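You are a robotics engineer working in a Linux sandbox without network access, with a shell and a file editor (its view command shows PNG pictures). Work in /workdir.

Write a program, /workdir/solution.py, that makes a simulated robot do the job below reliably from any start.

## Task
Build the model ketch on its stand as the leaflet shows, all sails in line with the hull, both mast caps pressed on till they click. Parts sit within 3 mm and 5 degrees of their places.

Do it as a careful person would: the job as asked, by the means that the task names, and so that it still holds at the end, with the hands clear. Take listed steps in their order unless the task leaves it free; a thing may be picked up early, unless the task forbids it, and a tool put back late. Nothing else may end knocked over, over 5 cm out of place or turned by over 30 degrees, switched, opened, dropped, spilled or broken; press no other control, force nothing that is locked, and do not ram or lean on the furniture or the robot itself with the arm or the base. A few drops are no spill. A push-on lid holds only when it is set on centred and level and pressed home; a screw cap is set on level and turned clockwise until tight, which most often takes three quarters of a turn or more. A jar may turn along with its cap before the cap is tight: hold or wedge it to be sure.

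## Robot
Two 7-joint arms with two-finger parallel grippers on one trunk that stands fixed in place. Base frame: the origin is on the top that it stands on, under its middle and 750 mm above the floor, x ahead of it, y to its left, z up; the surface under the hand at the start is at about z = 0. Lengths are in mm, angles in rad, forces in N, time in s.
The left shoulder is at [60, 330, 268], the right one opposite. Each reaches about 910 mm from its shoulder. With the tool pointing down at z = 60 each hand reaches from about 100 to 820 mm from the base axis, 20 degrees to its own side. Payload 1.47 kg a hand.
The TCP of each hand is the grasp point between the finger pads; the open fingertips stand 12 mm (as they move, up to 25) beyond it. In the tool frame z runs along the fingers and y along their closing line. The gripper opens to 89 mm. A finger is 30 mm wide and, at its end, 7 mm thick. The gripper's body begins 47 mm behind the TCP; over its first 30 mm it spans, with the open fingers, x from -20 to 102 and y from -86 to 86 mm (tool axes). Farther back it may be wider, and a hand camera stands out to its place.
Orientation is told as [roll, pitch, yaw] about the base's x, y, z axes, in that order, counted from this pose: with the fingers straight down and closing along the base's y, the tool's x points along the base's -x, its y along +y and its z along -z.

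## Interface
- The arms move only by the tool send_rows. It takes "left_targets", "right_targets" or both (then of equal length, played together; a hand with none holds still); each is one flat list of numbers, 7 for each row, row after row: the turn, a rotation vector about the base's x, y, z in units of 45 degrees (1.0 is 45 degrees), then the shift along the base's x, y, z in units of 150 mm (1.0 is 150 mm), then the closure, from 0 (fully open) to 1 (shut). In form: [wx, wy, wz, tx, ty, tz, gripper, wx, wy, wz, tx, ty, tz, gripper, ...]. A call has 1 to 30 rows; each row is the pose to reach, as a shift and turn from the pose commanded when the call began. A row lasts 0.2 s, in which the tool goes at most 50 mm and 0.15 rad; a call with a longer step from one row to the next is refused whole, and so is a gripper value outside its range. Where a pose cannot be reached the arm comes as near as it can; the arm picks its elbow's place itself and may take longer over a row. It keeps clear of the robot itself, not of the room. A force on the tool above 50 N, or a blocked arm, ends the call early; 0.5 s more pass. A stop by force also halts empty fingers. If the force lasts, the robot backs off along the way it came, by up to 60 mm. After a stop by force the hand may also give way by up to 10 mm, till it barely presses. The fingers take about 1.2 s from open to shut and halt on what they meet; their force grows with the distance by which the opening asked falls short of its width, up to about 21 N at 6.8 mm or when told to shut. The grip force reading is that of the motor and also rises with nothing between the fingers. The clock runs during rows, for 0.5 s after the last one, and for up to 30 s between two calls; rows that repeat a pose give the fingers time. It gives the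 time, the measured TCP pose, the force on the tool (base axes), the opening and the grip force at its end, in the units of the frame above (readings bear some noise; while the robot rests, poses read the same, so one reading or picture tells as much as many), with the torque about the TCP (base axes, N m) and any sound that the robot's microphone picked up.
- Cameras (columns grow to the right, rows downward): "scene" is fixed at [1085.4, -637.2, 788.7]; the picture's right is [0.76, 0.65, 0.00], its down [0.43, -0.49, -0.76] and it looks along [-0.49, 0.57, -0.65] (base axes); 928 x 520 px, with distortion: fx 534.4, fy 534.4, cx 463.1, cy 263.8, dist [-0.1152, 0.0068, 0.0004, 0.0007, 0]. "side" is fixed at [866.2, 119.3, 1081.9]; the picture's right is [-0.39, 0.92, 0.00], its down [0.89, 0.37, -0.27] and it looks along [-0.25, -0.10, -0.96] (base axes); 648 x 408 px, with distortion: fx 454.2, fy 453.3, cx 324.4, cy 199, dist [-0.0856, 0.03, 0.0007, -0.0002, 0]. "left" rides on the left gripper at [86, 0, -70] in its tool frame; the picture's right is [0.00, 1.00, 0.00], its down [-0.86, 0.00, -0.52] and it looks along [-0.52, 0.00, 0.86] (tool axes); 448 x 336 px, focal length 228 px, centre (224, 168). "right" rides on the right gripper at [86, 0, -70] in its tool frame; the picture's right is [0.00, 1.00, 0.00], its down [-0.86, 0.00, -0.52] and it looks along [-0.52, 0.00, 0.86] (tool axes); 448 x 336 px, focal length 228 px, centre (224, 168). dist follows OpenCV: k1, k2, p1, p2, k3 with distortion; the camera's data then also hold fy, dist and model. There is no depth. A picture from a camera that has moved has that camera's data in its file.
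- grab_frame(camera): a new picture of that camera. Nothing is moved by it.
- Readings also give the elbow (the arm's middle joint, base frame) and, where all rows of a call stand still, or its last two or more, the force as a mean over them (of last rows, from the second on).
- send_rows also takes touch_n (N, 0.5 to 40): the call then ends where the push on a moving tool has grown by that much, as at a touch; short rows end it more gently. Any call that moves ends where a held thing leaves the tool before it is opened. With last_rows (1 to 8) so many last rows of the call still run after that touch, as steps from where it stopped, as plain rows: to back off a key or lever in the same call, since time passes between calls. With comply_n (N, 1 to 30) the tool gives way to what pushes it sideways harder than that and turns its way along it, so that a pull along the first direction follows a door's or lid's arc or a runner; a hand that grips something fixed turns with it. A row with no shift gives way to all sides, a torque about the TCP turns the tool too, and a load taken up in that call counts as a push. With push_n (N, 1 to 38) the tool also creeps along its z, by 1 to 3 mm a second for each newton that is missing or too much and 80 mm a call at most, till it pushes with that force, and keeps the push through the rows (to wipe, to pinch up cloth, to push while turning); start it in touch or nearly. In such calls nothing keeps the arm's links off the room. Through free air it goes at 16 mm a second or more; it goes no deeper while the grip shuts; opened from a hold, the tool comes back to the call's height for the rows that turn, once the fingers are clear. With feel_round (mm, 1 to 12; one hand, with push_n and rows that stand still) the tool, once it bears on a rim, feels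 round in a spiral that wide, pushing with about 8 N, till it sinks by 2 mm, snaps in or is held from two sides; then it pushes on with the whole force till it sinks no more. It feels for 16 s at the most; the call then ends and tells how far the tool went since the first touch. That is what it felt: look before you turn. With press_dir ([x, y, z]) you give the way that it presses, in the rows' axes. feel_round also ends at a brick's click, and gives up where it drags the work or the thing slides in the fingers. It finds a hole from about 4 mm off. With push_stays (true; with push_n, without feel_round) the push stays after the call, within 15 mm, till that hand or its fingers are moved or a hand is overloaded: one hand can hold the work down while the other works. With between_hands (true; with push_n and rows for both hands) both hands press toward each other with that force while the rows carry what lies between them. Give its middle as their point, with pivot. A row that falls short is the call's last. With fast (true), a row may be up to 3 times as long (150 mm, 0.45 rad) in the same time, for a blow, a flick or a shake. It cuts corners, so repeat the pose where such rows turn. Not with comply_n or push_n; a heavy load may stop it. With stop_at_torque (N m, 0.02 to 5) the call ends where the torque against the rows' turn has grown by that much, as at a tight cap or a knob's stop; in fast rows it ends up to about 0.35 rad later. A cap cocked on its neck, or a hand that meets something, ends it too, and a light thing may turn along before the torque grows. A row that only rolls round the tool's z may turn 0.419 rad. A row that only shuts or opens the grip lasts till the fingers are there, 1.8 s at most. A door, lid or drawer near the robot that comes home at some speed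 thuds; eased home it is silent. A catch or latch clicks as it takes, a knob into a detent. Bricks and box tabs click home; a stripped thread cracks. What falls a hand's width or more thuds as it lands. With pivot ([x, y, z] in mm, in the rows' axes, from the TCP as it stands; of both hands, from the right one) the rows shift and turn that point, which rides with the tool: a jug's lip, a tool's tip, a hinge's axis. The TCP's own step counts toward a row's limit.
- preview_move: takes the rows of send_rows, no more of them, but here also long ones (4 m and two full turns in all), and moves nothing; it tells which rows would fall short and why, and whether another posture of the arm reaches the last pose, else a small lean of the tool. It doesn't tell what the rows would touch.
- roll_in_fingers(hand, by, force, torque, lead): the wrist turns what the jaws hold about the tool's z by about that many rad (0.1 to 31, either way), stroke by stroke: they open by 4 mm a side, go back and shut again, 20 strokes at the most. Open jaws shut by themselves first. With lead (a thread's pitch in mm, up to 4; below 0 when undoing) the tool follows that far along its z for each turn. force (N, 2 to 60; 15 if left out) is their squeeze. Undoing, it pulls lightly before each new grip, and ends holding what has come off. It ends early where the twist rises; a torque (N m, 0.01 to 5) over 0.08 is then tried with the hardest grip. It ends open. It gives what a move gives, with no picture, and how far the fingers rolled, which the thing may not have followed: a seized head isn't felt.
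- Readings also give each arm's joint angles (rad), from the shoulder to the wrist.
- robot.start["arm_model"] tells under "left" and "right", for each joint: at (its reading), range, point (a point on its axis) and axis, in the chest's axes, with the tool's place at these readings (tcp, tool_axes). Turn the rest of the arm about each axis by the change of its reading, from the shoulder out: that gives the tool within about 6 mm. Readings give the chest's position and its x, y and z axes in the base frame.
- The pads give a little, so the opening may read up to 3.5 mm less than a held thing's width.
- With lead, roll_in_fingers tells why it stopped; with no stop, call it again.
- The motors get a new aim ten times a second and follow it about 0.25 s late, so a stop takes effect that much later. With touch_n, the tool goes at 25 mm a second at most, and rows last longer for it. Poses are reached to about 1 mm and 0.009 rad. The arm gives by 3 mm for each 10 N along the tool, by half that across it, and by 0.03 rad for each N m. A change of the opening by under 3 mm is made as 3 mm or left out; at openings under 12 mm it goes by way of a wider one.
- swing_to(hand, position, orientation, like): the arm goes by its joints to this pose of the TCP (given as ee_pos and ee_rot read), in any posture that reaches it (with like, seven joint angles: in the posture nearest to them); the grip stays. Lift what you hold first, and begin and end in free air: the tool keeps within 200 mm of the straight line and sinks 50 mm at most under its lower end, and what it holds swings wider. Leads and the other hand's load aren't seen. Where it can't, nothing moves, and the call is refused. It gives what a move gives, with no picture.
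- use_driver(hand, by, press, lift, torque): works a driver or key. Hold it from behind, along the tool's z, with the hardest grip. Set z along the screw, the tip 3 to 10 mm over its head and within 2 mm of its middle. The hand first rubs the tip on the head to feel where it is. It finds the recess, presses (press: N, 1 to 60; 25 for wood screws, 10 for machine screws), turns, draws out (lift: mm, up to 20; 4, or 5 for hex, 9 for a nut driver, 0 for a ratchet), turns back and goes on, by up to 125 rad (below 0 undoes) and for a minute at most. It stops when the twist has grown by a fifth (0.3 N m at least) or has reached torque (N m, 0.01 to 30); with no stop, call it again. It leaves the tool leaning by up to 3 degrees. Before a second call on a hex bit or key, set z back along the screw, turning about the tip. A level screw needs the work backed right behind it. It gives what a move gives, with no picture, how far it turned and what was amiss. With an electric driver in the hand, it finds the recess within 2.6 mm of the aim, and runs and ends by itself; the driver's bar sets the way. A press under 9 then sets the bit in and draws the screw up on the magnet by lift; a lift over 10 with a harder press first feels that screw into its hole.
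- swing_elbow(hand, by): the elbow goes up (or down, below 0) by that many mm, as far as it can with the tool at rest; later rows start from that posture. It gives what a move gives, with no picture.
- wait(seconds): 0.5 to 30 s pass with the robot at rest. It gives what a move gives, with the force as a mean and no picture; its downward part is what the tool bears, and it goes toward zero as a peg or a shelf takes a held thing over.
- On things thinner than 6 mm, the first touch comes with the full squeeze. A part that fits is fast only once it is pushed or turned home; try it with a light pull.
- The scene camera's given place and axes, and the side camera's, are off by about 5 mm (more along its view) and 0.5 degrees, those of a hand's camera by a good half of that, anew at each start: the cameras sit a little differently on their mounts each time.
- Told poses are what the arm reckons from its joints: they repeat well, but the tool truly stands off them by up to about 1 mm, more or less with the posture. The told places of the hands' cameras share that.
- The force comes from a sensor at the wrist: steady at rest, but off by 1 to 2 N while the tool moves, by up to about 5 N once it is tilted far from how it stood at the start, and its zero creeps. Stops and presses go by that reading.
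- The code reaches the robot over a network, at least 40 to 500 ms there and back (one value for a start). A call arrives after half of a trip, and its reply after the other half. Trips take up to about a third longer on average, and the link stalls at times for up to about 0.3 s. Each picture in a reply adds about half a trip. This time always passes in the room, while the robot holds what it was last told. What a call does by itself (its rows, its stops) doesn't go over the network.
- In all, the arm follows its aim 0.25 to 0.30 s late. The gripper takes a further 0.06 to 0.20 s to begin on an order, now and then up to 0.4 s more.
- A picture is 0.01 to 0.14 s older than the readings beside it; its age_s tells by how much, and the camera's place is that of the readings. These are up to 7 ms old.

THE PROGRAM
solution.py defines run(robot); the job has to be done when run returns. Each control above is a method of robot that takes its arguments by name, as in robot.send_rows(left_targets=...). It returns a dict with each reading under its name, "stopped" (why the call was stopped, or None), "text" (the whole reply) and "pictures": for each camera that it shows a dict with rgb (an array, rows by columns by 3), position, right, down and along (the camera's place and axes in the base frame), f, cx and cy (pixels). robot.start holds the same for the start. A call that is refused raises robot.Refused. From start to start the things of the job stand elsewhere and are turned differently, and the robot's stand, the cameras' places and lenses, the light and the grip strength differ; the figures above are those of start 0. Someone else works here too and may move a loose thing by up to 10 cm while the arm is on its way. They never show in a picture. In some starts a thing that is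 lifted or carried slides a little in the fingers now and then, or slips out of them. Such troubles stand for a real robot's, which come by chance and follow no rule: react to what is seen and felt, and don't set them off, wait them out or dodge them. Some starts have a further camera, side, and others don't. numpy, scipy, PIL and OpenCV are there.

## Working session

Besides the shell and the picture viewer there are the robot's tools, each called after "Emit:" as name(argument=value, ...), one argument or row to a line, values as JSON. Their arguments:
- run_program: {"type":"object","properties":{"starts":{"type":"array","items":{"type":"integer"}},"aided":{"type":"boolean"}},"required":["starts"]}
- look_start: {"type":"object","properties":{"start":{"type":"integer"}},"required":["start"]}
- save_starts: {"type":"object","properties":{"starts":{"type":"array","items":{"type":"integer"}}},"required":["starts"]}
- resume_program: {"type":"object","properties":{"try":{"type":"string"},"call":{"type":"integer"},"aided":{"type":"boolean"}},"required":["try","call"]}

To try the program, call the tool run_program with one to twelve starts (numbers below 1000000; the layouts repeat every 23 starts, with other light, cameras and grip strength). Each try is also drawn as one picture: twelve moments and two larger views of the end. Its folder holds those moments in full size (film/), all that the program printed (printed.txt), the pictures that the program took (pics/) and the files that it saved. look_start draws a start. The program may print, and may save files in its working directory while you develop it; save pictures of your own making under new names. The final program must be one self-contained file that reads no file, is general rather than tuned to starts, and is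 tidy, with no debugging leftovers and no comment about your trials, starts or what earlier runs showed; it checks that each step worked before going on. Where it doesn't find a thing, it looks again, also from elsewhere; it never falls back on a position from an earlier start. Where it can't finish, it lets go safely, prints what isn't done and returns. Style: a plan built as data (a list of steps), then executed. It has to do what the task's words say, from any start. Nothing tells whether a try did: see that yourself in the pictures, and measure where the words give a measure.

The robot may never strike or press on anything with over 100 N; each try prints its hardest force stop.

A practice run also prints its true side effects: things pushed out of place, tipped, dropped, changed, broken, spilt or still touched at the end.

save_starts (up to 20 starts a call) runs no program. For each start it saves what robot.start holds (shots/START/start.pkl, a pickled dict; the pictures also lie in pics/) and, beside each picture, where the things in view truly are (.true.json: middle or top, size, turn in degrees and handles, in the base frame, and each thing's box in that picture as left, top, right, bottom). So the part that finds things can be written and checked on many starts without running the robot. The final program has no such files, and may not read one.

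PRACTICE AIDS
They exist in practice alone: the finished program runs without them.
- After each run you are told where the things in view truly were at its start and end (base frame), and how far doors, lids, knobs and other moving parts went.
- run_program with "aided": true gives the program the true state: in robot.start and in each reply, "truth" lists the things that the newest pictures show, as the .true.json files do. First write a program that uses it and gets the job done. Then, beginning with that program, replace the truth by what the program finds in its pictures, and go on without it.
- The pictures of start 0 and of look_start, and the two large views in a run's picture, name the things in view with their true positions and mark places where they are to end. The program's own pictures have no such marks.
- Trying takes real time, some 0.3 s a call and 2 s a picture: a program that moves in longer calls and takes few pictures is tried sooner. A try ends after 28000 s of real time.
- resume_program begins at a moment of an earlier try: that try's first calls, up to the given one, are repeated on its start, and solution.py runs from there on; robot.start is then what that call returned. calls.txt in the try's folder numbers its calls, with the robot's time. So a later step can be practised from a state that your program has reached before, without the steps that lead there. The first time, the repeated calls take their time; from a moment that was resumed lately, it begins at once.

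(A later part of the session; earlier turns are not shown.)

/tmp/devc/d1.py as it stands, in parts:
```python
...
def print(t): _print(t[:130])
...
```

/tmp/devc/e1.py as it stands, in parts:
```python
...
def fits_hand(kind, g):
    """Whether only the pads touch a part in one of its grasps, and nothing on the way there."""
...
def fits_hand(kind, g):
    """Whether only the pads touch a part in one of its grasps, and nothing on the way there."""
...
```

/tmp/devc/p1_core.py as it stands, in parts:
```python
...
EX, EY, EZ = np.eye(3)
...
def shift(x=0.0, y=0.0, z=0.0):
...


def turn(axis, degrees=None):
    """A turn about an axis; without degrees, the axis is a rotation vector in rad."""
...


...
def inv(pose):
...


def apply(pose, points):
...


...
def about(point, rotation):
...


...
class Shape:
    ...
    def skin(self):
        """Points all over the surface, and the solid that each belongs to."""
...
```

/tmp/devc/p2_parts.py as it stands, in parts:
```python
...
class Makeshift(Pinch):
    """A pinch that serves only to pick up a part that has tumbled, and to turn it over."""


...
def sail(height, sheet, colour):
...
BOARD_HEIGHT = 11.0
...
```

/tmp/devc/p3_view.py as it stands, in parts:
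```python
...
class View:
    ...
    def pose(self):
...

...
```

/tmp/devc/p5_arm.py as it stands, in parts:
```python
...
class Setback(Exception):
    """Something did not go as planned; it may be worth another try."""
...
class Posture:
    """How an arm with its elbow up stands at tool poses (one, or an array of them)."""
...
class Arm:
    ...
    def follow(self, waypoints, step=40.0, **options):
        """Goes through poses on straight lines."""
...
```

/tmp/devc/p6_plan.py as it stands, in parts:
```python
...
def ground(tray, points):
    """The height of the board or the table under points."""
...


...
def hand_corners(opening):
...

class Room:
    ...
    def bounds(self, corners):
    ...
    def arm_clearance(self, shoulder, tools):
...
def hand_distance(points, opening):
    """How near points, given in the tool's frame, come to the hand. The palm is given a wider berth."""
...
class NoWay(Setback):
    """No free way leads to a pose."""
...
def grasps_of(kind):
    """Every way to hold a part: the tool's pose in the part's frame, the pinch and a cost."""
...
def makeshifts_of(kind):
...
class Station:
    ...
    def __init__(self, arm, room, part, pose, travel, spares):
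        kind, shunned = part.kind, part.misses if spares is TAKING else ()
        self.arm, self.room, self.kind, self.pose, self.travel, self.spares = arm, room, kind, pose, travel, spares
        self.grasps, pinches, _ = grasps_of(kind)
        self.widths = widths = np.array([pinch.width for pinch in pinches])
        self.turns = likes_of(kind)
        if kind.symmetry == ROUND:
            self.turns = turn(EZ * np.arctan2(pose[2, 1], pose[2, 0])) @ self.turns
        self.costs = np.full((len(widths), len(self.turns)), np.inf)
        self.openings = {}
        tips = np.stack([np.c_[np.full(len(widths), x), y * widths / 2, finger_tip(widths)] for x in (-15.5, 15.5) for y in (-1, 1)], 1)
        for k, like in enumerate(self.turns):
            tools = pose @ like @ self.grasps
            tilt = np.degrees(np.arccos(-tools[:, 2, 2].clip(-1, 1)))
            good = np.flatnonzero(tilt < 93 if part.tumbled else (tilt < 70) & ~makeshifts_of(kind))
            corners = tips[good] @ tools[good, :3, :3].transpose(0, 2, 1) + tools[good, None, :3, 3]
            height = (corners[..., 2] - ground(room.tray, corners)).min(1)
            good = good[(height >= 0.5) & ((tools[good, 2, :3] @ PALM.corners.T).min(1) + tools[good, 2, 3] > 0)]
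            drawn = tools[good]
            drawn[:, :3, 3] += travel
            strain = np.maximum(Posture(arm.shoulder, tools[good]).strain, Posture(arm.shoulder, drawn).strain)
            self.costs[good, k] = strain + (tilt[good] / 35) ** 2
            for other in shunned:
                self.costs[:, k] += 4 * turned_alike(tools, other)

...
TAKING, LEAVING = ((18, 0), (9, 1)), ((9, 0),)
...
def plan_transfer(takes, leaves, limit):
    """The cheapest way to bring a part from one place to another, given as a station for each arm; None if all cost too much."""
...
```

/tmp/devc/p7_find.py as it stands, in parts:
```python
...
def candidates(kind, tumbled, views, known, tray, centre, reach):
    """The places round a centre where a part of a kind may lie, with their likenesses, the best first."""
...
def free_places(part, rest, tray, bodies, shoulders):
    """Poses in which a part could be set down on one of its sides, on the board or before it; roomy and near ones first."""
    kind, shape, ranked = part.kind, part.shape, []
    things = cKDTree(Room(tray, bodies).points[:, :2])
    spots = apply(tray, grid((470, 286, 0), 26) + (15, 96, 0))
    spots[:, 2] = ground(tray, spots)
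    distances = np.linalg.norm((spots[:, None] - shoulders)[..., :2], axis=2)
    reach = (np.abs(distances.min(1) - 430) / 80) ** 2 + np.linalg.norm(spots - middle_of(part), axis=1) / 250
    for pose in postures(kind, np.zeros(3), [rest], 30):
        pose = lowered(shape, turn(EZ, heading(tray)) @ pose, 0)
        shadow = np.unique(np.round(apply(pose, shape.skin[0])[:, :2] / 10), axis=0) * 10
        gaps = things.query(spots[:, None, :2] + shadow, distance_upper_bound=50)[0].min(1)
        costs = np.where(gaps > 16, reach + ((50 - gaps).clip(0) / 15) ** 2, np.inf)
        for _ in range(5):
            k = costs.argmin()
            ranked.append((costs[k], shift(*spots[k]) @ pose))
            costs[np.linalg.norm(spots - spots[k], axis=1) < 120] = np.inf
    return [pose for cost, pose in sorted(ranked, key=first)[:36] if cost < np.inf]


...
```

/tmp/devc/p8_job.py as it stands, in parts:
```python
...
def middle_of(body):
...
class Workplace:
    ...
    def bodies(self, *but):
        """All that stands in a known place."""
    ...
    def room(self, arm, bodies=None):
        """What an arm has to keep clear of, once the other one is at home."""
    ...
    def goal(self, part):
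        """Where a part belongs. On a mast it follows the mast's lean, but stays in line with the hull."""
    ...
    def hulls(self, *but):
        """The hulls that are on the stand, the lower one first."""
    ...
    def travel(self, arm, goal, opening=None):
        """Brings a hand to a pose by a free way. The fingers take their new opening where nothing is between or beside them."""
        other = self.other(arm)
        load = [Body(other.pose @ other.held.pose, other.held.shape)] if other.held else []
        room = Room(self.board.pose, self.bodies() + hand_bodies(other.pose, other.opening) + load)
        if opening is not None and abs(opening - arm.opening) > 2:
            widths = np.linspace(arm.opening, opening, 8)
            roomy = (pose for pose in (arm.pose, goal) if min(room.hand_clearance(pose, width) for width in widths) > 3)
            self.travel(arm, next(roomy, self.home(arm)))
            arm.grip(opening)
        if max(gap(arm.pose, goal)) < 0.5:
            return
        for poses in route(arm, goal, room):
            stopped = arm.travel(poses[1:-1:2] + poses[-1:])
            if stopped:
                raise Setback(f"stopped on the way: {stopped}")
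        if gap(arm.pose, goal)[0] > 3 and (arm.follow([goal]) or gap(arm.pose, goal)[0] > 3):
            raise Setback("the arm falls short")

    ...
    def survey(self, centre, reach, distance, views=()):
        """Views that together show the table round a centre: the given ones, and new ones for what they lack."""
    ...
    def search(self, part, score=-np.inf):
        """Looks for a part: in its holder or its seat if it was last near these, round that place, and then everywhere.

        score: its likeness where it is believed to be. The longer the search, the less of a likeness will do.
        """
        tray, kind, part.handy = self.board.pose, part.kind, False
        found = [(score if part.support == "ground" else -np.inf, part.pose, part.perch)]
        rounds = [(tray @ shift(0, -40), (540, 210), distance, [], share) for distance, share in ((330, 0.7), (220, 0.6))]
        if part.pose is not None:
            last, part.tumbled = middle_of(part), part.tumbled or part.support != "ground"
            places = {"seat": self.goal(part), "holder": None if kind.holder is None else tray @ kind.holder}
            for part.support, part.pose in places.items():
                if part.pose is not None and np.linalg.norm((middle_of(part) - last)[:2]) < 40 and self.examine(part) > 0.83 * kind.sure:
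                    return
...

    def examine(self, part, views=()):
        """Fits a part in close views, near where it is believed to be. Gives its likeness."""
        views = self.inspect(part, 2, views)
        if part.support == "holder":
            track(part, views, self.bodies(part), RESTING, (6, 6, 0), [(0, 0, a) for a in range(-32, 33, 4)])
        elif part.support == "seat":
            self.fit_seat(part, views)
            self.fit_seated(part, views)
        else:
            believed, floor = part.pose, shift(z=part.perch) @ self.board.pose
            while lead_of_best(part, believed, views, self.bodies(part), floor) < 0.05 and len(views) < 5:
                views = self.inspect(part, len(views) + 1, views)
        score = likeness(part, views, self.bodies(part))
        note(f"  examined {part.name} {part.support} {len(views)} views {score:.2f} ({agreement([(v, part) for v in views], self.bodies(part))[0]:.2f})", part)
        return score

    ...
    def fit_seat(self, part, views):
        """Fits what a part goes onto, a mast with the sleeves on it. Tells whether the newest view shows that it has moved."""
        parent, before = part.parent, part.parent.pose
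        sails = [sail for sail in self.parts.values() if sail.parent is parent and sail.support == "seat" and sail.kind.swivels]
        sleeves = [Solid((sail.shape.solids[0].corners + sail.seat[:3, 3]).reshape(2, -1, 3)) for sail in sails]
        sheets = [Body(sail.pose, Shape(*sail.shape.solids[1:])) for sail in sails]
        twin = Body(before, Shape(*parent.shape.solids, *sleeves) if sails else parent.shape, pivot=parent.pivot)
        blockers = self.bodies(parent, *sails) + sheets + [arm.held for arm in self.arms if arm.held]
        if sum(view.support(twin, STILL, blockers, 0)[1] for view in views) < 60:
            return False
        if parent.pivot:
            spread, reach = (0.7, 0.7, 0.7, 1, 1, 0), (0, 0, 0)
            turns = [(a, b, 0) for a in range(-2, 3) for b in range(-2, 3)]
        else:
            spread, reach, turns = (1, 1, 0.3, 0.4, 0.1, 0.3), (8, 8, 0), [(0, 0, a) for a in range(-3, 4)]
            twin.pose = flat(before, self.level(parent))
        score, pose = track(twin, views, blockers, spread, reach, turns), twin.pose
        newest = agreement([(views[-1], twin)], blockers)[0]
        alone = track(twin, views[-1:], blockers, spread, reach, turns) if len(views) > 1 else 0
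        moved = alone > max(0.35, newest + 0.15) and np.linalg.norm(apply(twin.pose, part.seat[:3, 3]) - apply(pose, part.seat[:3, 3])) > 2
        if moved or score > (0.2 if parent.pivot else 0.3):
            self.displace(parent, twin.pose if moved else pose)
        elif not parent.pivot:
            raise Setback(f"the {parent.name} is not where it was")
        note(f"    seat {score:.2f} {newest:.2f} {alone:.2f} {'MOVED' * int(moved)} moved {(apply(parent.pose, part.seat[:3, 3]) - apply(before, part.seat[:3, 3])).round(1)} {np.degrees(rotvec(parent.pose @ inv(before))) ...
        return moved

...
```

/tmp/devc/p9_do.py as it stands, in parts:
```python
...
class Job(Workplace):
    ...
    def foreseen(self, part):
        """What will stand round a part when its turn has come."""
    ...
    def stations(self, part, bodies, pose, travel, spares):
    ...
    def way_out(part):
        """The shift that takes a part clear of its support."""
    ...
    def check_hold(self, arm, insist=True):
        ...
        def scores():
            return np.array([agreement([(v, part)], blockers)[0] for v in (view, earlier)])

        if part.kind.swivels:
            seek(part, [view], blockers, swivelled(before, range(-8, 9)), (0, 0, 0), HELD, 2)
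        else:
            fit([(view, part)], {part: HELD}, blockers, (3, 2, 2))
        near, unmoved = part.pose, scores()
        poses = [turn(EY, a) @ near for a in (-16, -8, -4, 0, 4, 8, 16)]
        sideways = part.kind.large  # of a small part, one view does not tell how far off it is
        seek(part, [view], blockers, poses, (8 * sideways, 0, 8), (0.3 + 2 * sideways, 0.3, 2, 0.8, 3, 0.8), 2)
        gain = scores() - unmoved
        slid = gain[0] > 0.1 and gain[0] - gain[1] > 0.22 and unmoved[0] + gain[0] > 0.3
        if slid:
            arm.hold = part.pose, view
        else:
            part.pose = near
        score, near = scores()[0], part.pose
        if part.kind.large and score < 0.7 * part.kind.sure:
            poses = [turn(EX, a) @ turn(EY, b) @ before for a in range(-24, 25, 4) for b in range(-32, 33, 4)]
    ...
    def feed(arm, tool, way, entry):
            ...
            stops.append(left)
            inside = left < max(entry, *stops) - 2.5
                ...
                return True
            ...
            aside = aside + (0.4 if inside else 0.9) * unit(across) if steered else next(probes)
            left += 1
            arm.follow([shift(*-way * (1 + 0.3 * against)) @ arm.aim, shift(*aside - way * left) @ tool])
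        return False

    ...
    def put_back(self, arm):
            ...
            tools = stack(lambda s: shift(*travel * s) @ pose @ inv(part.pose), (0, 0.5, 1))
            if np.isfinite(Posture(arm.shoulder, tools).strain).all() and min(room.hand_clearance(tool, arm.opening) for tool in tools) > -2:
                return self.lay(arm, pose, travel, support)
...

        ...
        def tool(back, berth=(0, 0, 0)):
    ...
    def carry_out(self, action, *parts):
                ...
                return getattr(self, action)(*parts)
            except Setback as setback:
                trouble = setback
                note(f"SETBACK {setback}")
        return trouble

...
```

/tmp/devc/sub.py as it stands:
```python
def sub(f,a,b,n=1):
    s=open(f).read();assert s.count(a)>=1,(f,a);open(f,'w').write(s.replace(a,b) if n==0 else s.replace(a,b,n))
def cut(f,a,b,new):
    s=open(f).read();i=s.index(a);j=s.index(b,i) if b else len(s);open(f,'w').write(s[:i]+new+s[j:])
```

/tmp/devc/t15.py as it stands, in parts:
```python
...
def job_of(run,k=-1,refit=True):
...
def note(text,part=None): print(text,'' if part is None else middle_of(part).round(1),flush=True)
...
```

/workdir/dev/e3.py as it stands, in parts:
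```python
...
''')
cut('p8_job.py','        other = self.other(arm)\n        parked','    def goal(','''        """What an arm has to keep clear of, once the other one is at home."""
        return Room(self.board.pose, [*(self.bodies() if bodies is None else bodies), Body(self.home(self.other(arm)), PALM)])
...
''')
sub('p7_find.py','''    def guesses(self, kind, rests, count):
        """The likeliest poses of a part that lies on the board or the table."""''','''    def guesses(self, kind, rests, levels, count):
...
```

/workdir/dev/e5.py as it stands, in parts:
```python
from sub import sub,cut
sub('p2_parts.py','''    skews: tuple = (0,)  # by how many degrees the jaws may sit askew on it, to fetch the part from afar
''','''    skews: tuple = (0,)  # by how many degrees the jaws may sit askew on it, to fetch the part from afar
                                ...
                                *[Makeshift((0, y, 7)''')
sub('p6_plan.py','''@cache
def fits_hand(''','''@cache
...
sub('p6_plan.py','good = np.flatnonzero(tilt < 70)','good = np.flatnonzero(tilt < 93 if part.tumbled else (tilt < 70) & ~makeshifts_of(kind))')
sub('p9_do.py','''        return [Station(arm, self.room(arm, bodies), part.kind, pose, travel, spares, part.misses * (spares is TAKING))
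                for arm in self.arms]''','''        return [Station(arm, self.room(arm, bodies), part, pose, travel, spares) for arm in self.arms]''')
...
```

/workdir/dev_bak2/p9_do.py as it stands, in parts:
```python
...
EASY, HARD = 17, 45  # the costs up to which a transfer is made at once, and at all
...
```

```bash
cd /workdir/dev; python - <<'E'
from sub import sub,cut
sub('p8_job.py','raise Setback("the arm falls short")','raise NoWay("the arm falls short")')
sub('p9_do.py',"""        poses = [turn(EY, a) @ near for a in (-16, -8, -4, 0, 4, 8, 16)]
        sideways = part.kind.large  # of a small part, one view does not tell how far off it is
""","""        sideways = part.kind.large  # of a small part, one view does not tell how far off it is
        poses = [about(14 * EZ if sideways else middle_of(part), turn(EY, a)) @ near for a in (-16, -8, -4, 0, 4, 8, 16)]
""")
sub('p9_do.py',"""            left += 1
            arm.follow([shift(*-way * (1 + 0.3 * against)) @ arm.aim, shift(*aside - way * left) @ tool])
""","""            left += 1 if steered else 2 + 0.3 * against
            lifted = shift(*-way * (left - (tool - arm.aim)[:3, 3] @ way)) @ arm.aim
            arm.follow([lifted, lifted, shift(*aside - way * left) @ tool])
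""")
sub('p7_find.py',"""    spots[:, 2] = ground(tray, spots)
""","""    spots = spots[(spots[:, 0] > 280) & ((np.abs(apply(inv(tray), spots)[:, :2]) > (280, 0)).all(1) | (ground(tray, spots) > 1))]
    spots[:, 2] = ground(tray, spots)
""")
E
cat > t44.py <<'E'
"what blocks takes: RUN view part"
from t28 import *
job=job_of(sys.argv[1],int(sys.argv[2]));p=job.parts[sys.argv[3]];K=p.kind;now=job.foreseen(p) if len(sys.argv)>5 else job.bodies(p);p.tumbled=bool(int(sys.argv[4]))
g,pi,c=grasps_of(K)
for s in job.stations(p,now,p.pose,job.way_out(p),TAKING):
    T=c+s.costs.min(1);idx=[i for i in np.argsort(T) if T[i]<HARD and fits_hand(K,i)];print(s.arm.side,len(idx));seen=set()
    for i in idx:
        if i//56 in seen: continue
        seen.add(i//56)
        if len(seen)>16: break
        k=s.costs[i].argmin();tool=s.pose@s.turns[k]@g[i];w=pi[i].width;P=Posture(s.arm.shoulder,tool)
        cl={x.name:min(hand_distance(apply(inv(tool@shift(z=-k))@x.pose,x.shape.skin[0]),w+9) for k in (0,30,60)) for x in now};m=min(cl,key=cl.get)
        print('  %.0f p%d z%s %s %.1f gr %.1f arm %s span %.0f bend %.0f roll %.0f'%(T[i],[id(x) for x in K.pinches].index(id(pi[i])),tool[:3,2].round(2),m,cl[m],s.room.bounds(apply(tool,hand_corners(w+9))),[round(s.room.arm_clearance(s.arm.shoulder,(tool@shift(z=-b))[None])) for b in (0,60)],P.span,P.bend,P.roll))
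    t=plan_transfer([s],[s],HARD);print(' best',t and (t.cost,t.pinch))
E
python t44.py 032_start5 83 'blue hull' 1
```

```text
left 160
  7 p4 z[ 0.4  -0.   -0.92] stand 18.0 gr 24.6 arm [20, 20] span 613 bend 37 roll 9
  9 p4 z[ 0.51 -0.   -0.86] stand 18.0 gr 25.6 arm [20, 20] span 588 bend 22 roll 17
  9 p4 z[ 0.27 -0.   -0.96] stand 18.0 gr 24.2 arm [20, 20] span 637 bend 53 roll 4
  11 p4 z[ 0.4  -0.   -0.92] stand 18.0 gr 24.6 arm [20, 20] span 613 bend 37 roll 9
  11 p4 z[ 0.51 -0.   -0.86] foresail 5.8 gr 25.6 arm [20, 20] span 588 bend 22 roll 17
  15 p0 z[ 0.29 -0.37 -0.88] stand 18.0 gr -0.8 arm [20, 20] span 632 bend 43 roll 26
  15 p0 z[ 0.29 -0.37 -0.88] stand 18.0 gr -0.8 arm [20, 20] span 632 bend 43 roll 26
  15 p0 z[ 0.29 -0.59 -0.76] stand 18.0 gr -0.2 arm [-2, 10] span 629 bend 45 roll 48
  15 p0 z[ 0.29 -0.48 -0.83] stand 18.0 gr -0.3 arm [13, 20] span 629 bend 43 roll 37
  18 p0 z[ 0.29 -0.48 -0.83] stand 18.0 gr 0.3 arm [13, 20] span 629 bend 43 roll 37
  18 p0 z[ 0.29 -0.25 -0.92] stand 18.0 gr -0.3 arm [20, 20] span 636 bend 45 roll 14
  18 p0 z[ 0.29 -0.25 -0.92] stand 18.0 gr -0.3 arm [20, 20] span 636 bend 45 roll 14
  20 p0 z[ 0.29 -0.68 -0.67] stand 18.0 gr 3.5 arm [-14, -4] span 629 bend 48 roll 58
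 best (np.float64(8.563570667929481), Makeshift(point=(50, 0, 14), width=15.6, across=array([1., 0., 0.]), cost=5, skews=(0,)))
right 0
 best None
```

```bash
cd /workdir/dev; python - <<'E'
from sub import sub,cut
sub('p6_plan.py',"good = np.flatnonzero(tilt < 93 if part.tumbled else (tilt < 70) & ~makeshifts_of(kind))","good = np.flatnonzero(tilt < (93 if part.tumbled else 70))")
sub('p6_plan.py',"self.costs[good, k] = strain + (tilt[good] / 35) ** 2","self.costs[good, k] = strain + (tilt[good] / 35) ** 2 + 5 * makeshifts_of(kind)[good] * (not part.tumbled)")
sub('p2_parts.py','"""A pinch that serves only to pick up a part that has tumbled, and to turn it over."""','"""A pinch that does not serve to fit a part, but only to fetch it or to turn it over."""')
sub('p9_do.py',"for tool in tools) > -2:","for tool in tools) > -5:")
cut('p8_job.py',"        tray, kind, part.handy = self.board.pose","    def examine",'''        tray, kind = self.board.pose, part.kind
        found = [(score if part.support == "ground" else -np.inf, replace(part))]
        rounds = [(tray @ shift(0, -40), (540, 210), distance, [], share) for distance, share in ((330, 0.7), (220, 0.6))]
        part.tumbled, part.support, part.handy = part.tumbled or part.support != "ground", None, False
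        if part.pose is not None:
            last = middle_of(part)
            for support, pose in (("seat", self.goal(part)), ("holder", None if kind.holder is None else tray @ kind.holder)):
                guess = replace(part, pose=pose, support=support)
                if pose is not None and np.linalg.norm((middle_of(guess) - last)[:2]) < 40 and self.examine(guess) > 0.83 * kind.sure:
                    part.pose, part.support = guess.pose, support
                    return
            pile = [self.stand, *self.hulls()]
            tops = [(under[-1].pose @ shift(z=under[-1].shape.solids[0].corners[:, 2].max() + 1), (140, 30), 200, under, 0.9)
                    for under in (pile, pile[:1])[:len(pile)]]
            by_stand = np.abs(apply(inv(self.stand.pose), last)[:2] / (220, 100)).max() < 1
            wider = [*tops, rounds[0]] if by_stand else [rounds[0], *tops]
            rounds = [(shift(*last[:2], BOARD_HEIGHT), (150, 150), 300, [], 0.8), *wider, rounds[1]]
        for centre, reach, distance, under, share in rounds:
            views, perch = self.survey(centre, reach, distance), centre[2, 3] - 1 - BOARD_HEIGHT if under else 0.0
            offers = candidates(kind, part.tumbled, views, self.bodies(*under), shift(z=perch) @ tray, centre, np.add(reach, 30))
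            note(f"  search {part.name} {len(views)} views perch {perch:.0f} {[round(float(score), 2) for score, _ in offers]}")
            for score, pose in offers[:3]:
                if score > (0.2 if under else 0.1) and max(found, key=first)[0] < kind.sure:
                    guess = replace(part, pose=pose, support="ground", perch=perch)
                    found.append((self.examine(guess), guess))
            score, guess = max(found, key=first)
            if score > share * kind.sure:
                part.pose, part.support, part.perch = guess.pose, "ground", guess.perch
                return
            part.tumbled = True
        raise Setback(f"the {part.name} is nowhere to be seen")

''')
sub('p8_job.py',"sails = [sail for sail in self.parts.values() if sail.parent is parent and sail.support","sails = [sail for sail in {*self.parts.values(), part} if sail.parent is parent and sail.support")
sub('p9_do.py',"""            except Setback as setback:
                trouble = setback
                note(f"SETBACK {setback}")""","""            except (Setback, ValueError, self.robot.Refused) as setback:
                trouble = setback
                note(f"SETBACK {setback}" + ("" if isinstance(setback, Setback) else traceback.format_exc()))""")
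E
grep -n "pose is None\|pose is not None" p8_job.py p9_do.py | cut -c1-170; sed -n '/^def free_places/,/ranked$/p' p7_find.py | head -9; python t39.py 031_start5 'blue hull'; python t44.py 032_start5 83 lifebuoy 0 x | cut -c1-120
```

```text
p8_job.py:95:        return [body for body in known if body.pose is not None and body not in but]
p8_job.py:276:            missing = [part for part in self.parts.values() if part.pose is None and part.kind.large == large]
p8_job.py:280:                part = next((part for part in missing if part.kind is kind and part.pose is None), None)
p8_job.py:286:            if part.pose is None:
p8_job.py:291:        score = -np.inf if part.pose is None or part.support is None else self.examine(part)
p8_job.py:304:        if part.pose is not None:
p8_job.py:308:                if pose is not None and np.linalg.norm((middle_of(guess) - last)[:2]) < 40 and self.examine(guess) > 0.83 * kind.sure:
p9_do.py:322:        if self.stand.pose is not None:
p9_do.py:333:            if not other.built and not other.handy and other.pose is not None and other.support != "seat":
def free_places(part, rest, tray, bodies, shoulders):
    """Poses in which a part could be set down on one of its sides, on the board or before it; roomy and near ones first."""
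    kind, shape, ranked = part.kind, part.shape, []
    things = cKDTree(Room(tray, bodies).points[:, :2])
    spots = apply(tray, grid((470, 286, 0), 26) + (15, 96, 0))
    spots = spots[(spots[:, 0] > 280) & ((np.abs(apply(inv(tray), spots)[:, :2]) > (280, 0)).all(1) | (ground(tray, spots) > 1))]
    spots[:, 2] = ground(tray, spots)
    distances = np.linalg.norm((spots[:, None] - shoulders)[..., :2], axis=2)
    reach = (np.abs(distances.min(1) - 430) / 80) ** 2 + np.linalg.norm(spots - middle_of(part), axis=1) / 250
031_start5 blue hull
  stopovers [27] enough 29 
  via 27 left 24 [450. 343.  23.] -90 skew 0 4s
    route 3 [[781.0, 171.0, 322.0], [462.0, 297.0, 322.0], [462.0, 297.0, 97.0]]
  direct left 3
left 0
 best None
right 16
  18 p0 z[ 0.6   0.1  -0.79] stand 18.0 gr 1.1 arm [-8, 20] span 628 bend 20 roll 15
  18 p0 z[ 0.6   0.1  -0.79] stand 18.0 gr 1.1 arm [-8, 20] span 628 bend 20 roll 15
  19 p0 z[ 0.47  0.39 -0.79] stand 18.0 gr 1.1 arm [-21, 20] span 637 bend 30 roll 30
  19 p0 z[ 0.47  0.39 -0.79] stand 18.0 gr 1.1 arm [-21, 20] span 637 bend 30 roll 30
  19 p0 z[ 0.7  -0.07 -0.71] stand 18.0 gr 0.9 arm [-8, 20] span 627 bend 22 roll 51
  19 p0 z[ 0.7  -0.07 -0.71] stand 18.0 gr 0.9 arm [-8, 20] span 627 bend 22 roll 51
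  19 p0 z[ 0.7  -0.07 -0.71] red hull -2.4 gr 0.9 arm [-8, 20] span 627 bend 22 roll 51
  19 p0 z[ 0.7  -0.07 -0.71] red hull -2.4 gr 0.9 arm [-8, 20] span 627 bend 22 roll 51
  20 p0 z[ 0.46  0.65 -0.61] stand 18.0 gr 0.9 arm [-24, 20] span 634 bend 36 roll 67
  20 p0 z[ 0.46  0.65 -0.61] stand 18.0 gr -9.9 arm [-24, 20] span 634 bend 36 roll 67
  20 p0 z[ 0.46  0.65 -0.61] stand 18.0 gr -9.9 arm [-24, 20] span 634 bend 36 roll 67
  20 p0 z[ 0.46  0.65 -0.61] stand 18.0 gr 0.9 arm [-24, 20] span 634 bend 36 roll 67
  20 p0 z[ 0.5   0.71 -0.5 ] stand 18.0 gr 0.9 arm [-22, 20] span 630 bend 37 roll 83
  20 p0 z[ 0.5   0.71 -0.5 ] stand 18.0 gr 0.9 arm [-22, 20] span 630 bend 37 roll 83
  22 p0 z[ 0.87 -0.32 -0.38] red hull -2.5 gr 0.9 arm [-22, 12] span 629 bend 42 roll 95
  22 p0 z[ 0.87 -0.32 -0.38] red hull -2.5 gr 0.9 arm [-22, 12] span 629 bend 42 roll 95
 best None
```

```bash
cd /workdir/dev; cat t22.py | head -40; ls ../shots | tr '\n' ' '; ls ../shots/17 ../shots/17/pics 2>/dev/null | head -20; ls ../runs | grep -E "^0(2[5-9]|3)" | tr '\n' ' '
```

```text
"offline: make_handy with stubs"
from t15 import *
import devlib
P=pickle.load(open('poses.pkl','rb'))
row=[]
devlib.note=lambda t,p=None: row.append(t.strip()) if 'stopovers' in t else None
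Job.locate=lambda s,p:None
def take(s,p,t): p.pose=p.pose@t.first;t.arm.held=p;row.append('%s:%s%.0f'%(p.name[:4],t.arm.side[0],t.cost))
def lay(s,arm,pose,tr,sup): p=arm.held;arm.held=None;p.pose=pose;p.support=sup;row.append('-> %s tilt %.0f'%(apply(inv(s.board.pose),middle_of(p)).round()[:2],angle(pose[:3,2],EZ)))
Job.take=take;Job.lay=lay
for s in map(int,sys.argv[1:]):
    job=job_of('025_start%d'%s);t0=time.time();row.clear()
    for (k,n),p in P.items():
        if k==s: job.parts[n].pose=p if n!='lifebuoy' else lowered(BUOY,p,ground(job.board.pose,p[:3,3]))
    for p in job.parts.values():
        if p.pose is None: continue
        for o in job.parts.values():
            if not o.built and not o.handy and o.pose is not None: job.make_handy(o)
        tr=job.direct(p)
        if not tr or tr.cost>9: row.append('[%s %s]'%(p.name,tr and '%.0f'%tr.cost))
        p.pose=job.goal(p);p.built=True
    print(s,*row,'%.0fs'%(time.time()-t0),flush=True)
0 1 10 11 12 14 15 16 17 18 19 2 20 21 22 23 24 28 29 3 32 33 4 5 55 6 7 8 9 ../shots/17:
pics
start.pkl

../shots/17/pics:
000_left.json
000_left.png
000_left.true.json
000_right.json
000_right.png
000_right.true.json
000_scene.json
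000_scene.png
000_scene.true.json
000_side.json
000_side.png
000_side.true.json
025_start0 025_start1 025_start10 025_start11 025_start12 025_start15 025_start19 025_start2 025_start3 025_start5 025_start6 025_start8 026_start0 026_start12 026_start19 026_start3 026_start6 026_start8 027_start0 027_start12 027_start19 027_start3 027_start6 027_start8 028_start0 028_start12 028_start3 028_start6 028_start8 029_start0 029_start11 029_start2 029_start3 029_start6 029_start8 030_start1 030_start10 030_start14 030_start4 030_start5 030_start7 031_start10 031_start4 031_start5 031_start7 032_start10 032_start4 032_start5 032_start7 
```

```bash
cd /workdir; ls; ls dev; wc -l dev/p*.py dev/d1.py dev/x.py; cat dev/b.sh
```

```text
__pycache__
all_truth.txt
dev
dev_bak1
dev_bak2
dev_bak3
pics
runs
shots
solution.py
start0
v
b.sh
d1.py
devlib.py
dims.pkl
e1.py
e2.py
e3.py
e4.py
e5.py
e6.py
geo.py
kin0.py
lg.sh
lib0.py
m1.py
m10.py
m11.py
m12.py
m13.py
m14.py
m15.py
m16.py
m17.py
m18.py
m19.py
m2.py
m20.py
m21.py
m22.py
m23.py
m24.py
m25.py
m3.py
m4.py
m5.py
m6.py
m7.py
m8.py
m9.py
meas.py
mk.sh
mount1.pkl
mount7.pkl
mounts13.pkl
mounts8.pkl
o1.txt
o2.txt
old_p2.py
p1_core.py
p2_parts.py
p3_view.py
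p4_fit.py
p5_arm.py
p6_plan.py
p7_find.py
p8_job.py
p9_do.py
poses.pkl
show.py
showlog.py
stats.py
stats2.py
stats3.py
sub.py
t1.py
t10.py
t11.py
t12.py
t13.py
t14.py
t15.py
t16.py
t17.py
t18.py
t19.py
t2.py
t20.py
t21.py
t22.py
t23.py
t24.py
t25.py
t26.py
t27.py
t28.py
t29.py
t3.py
t30.py
t31.py
t32.py
t33.py
t34.py
t35.py
t36.py
t37.py
t38.py
t39.py
t4.py
t40.py
t41.py
t42.py
t43.py
t44.py
t5.py
t6.py
t7.py
t7lib.py
t8.py
t9.py
tile.py
x.py
   240 dev/p1_core.py
   200 dev/p2_parts.py
   175 dev/p3_view.py
   110 dev/p4_fit.py
   155 dev/p5_arm.py
   368 dev/p6_plan.py
   232 dev/p7_find.py
   404 dev/p8_job.py
   473 dev/p9_do.py
    66 dev/d1.py
     1 dev/x.py
  2424 total
#!/bin/bash
cd /workdir/dev; ./mk.sh p[1-9]_*.py d1.py x.py
```

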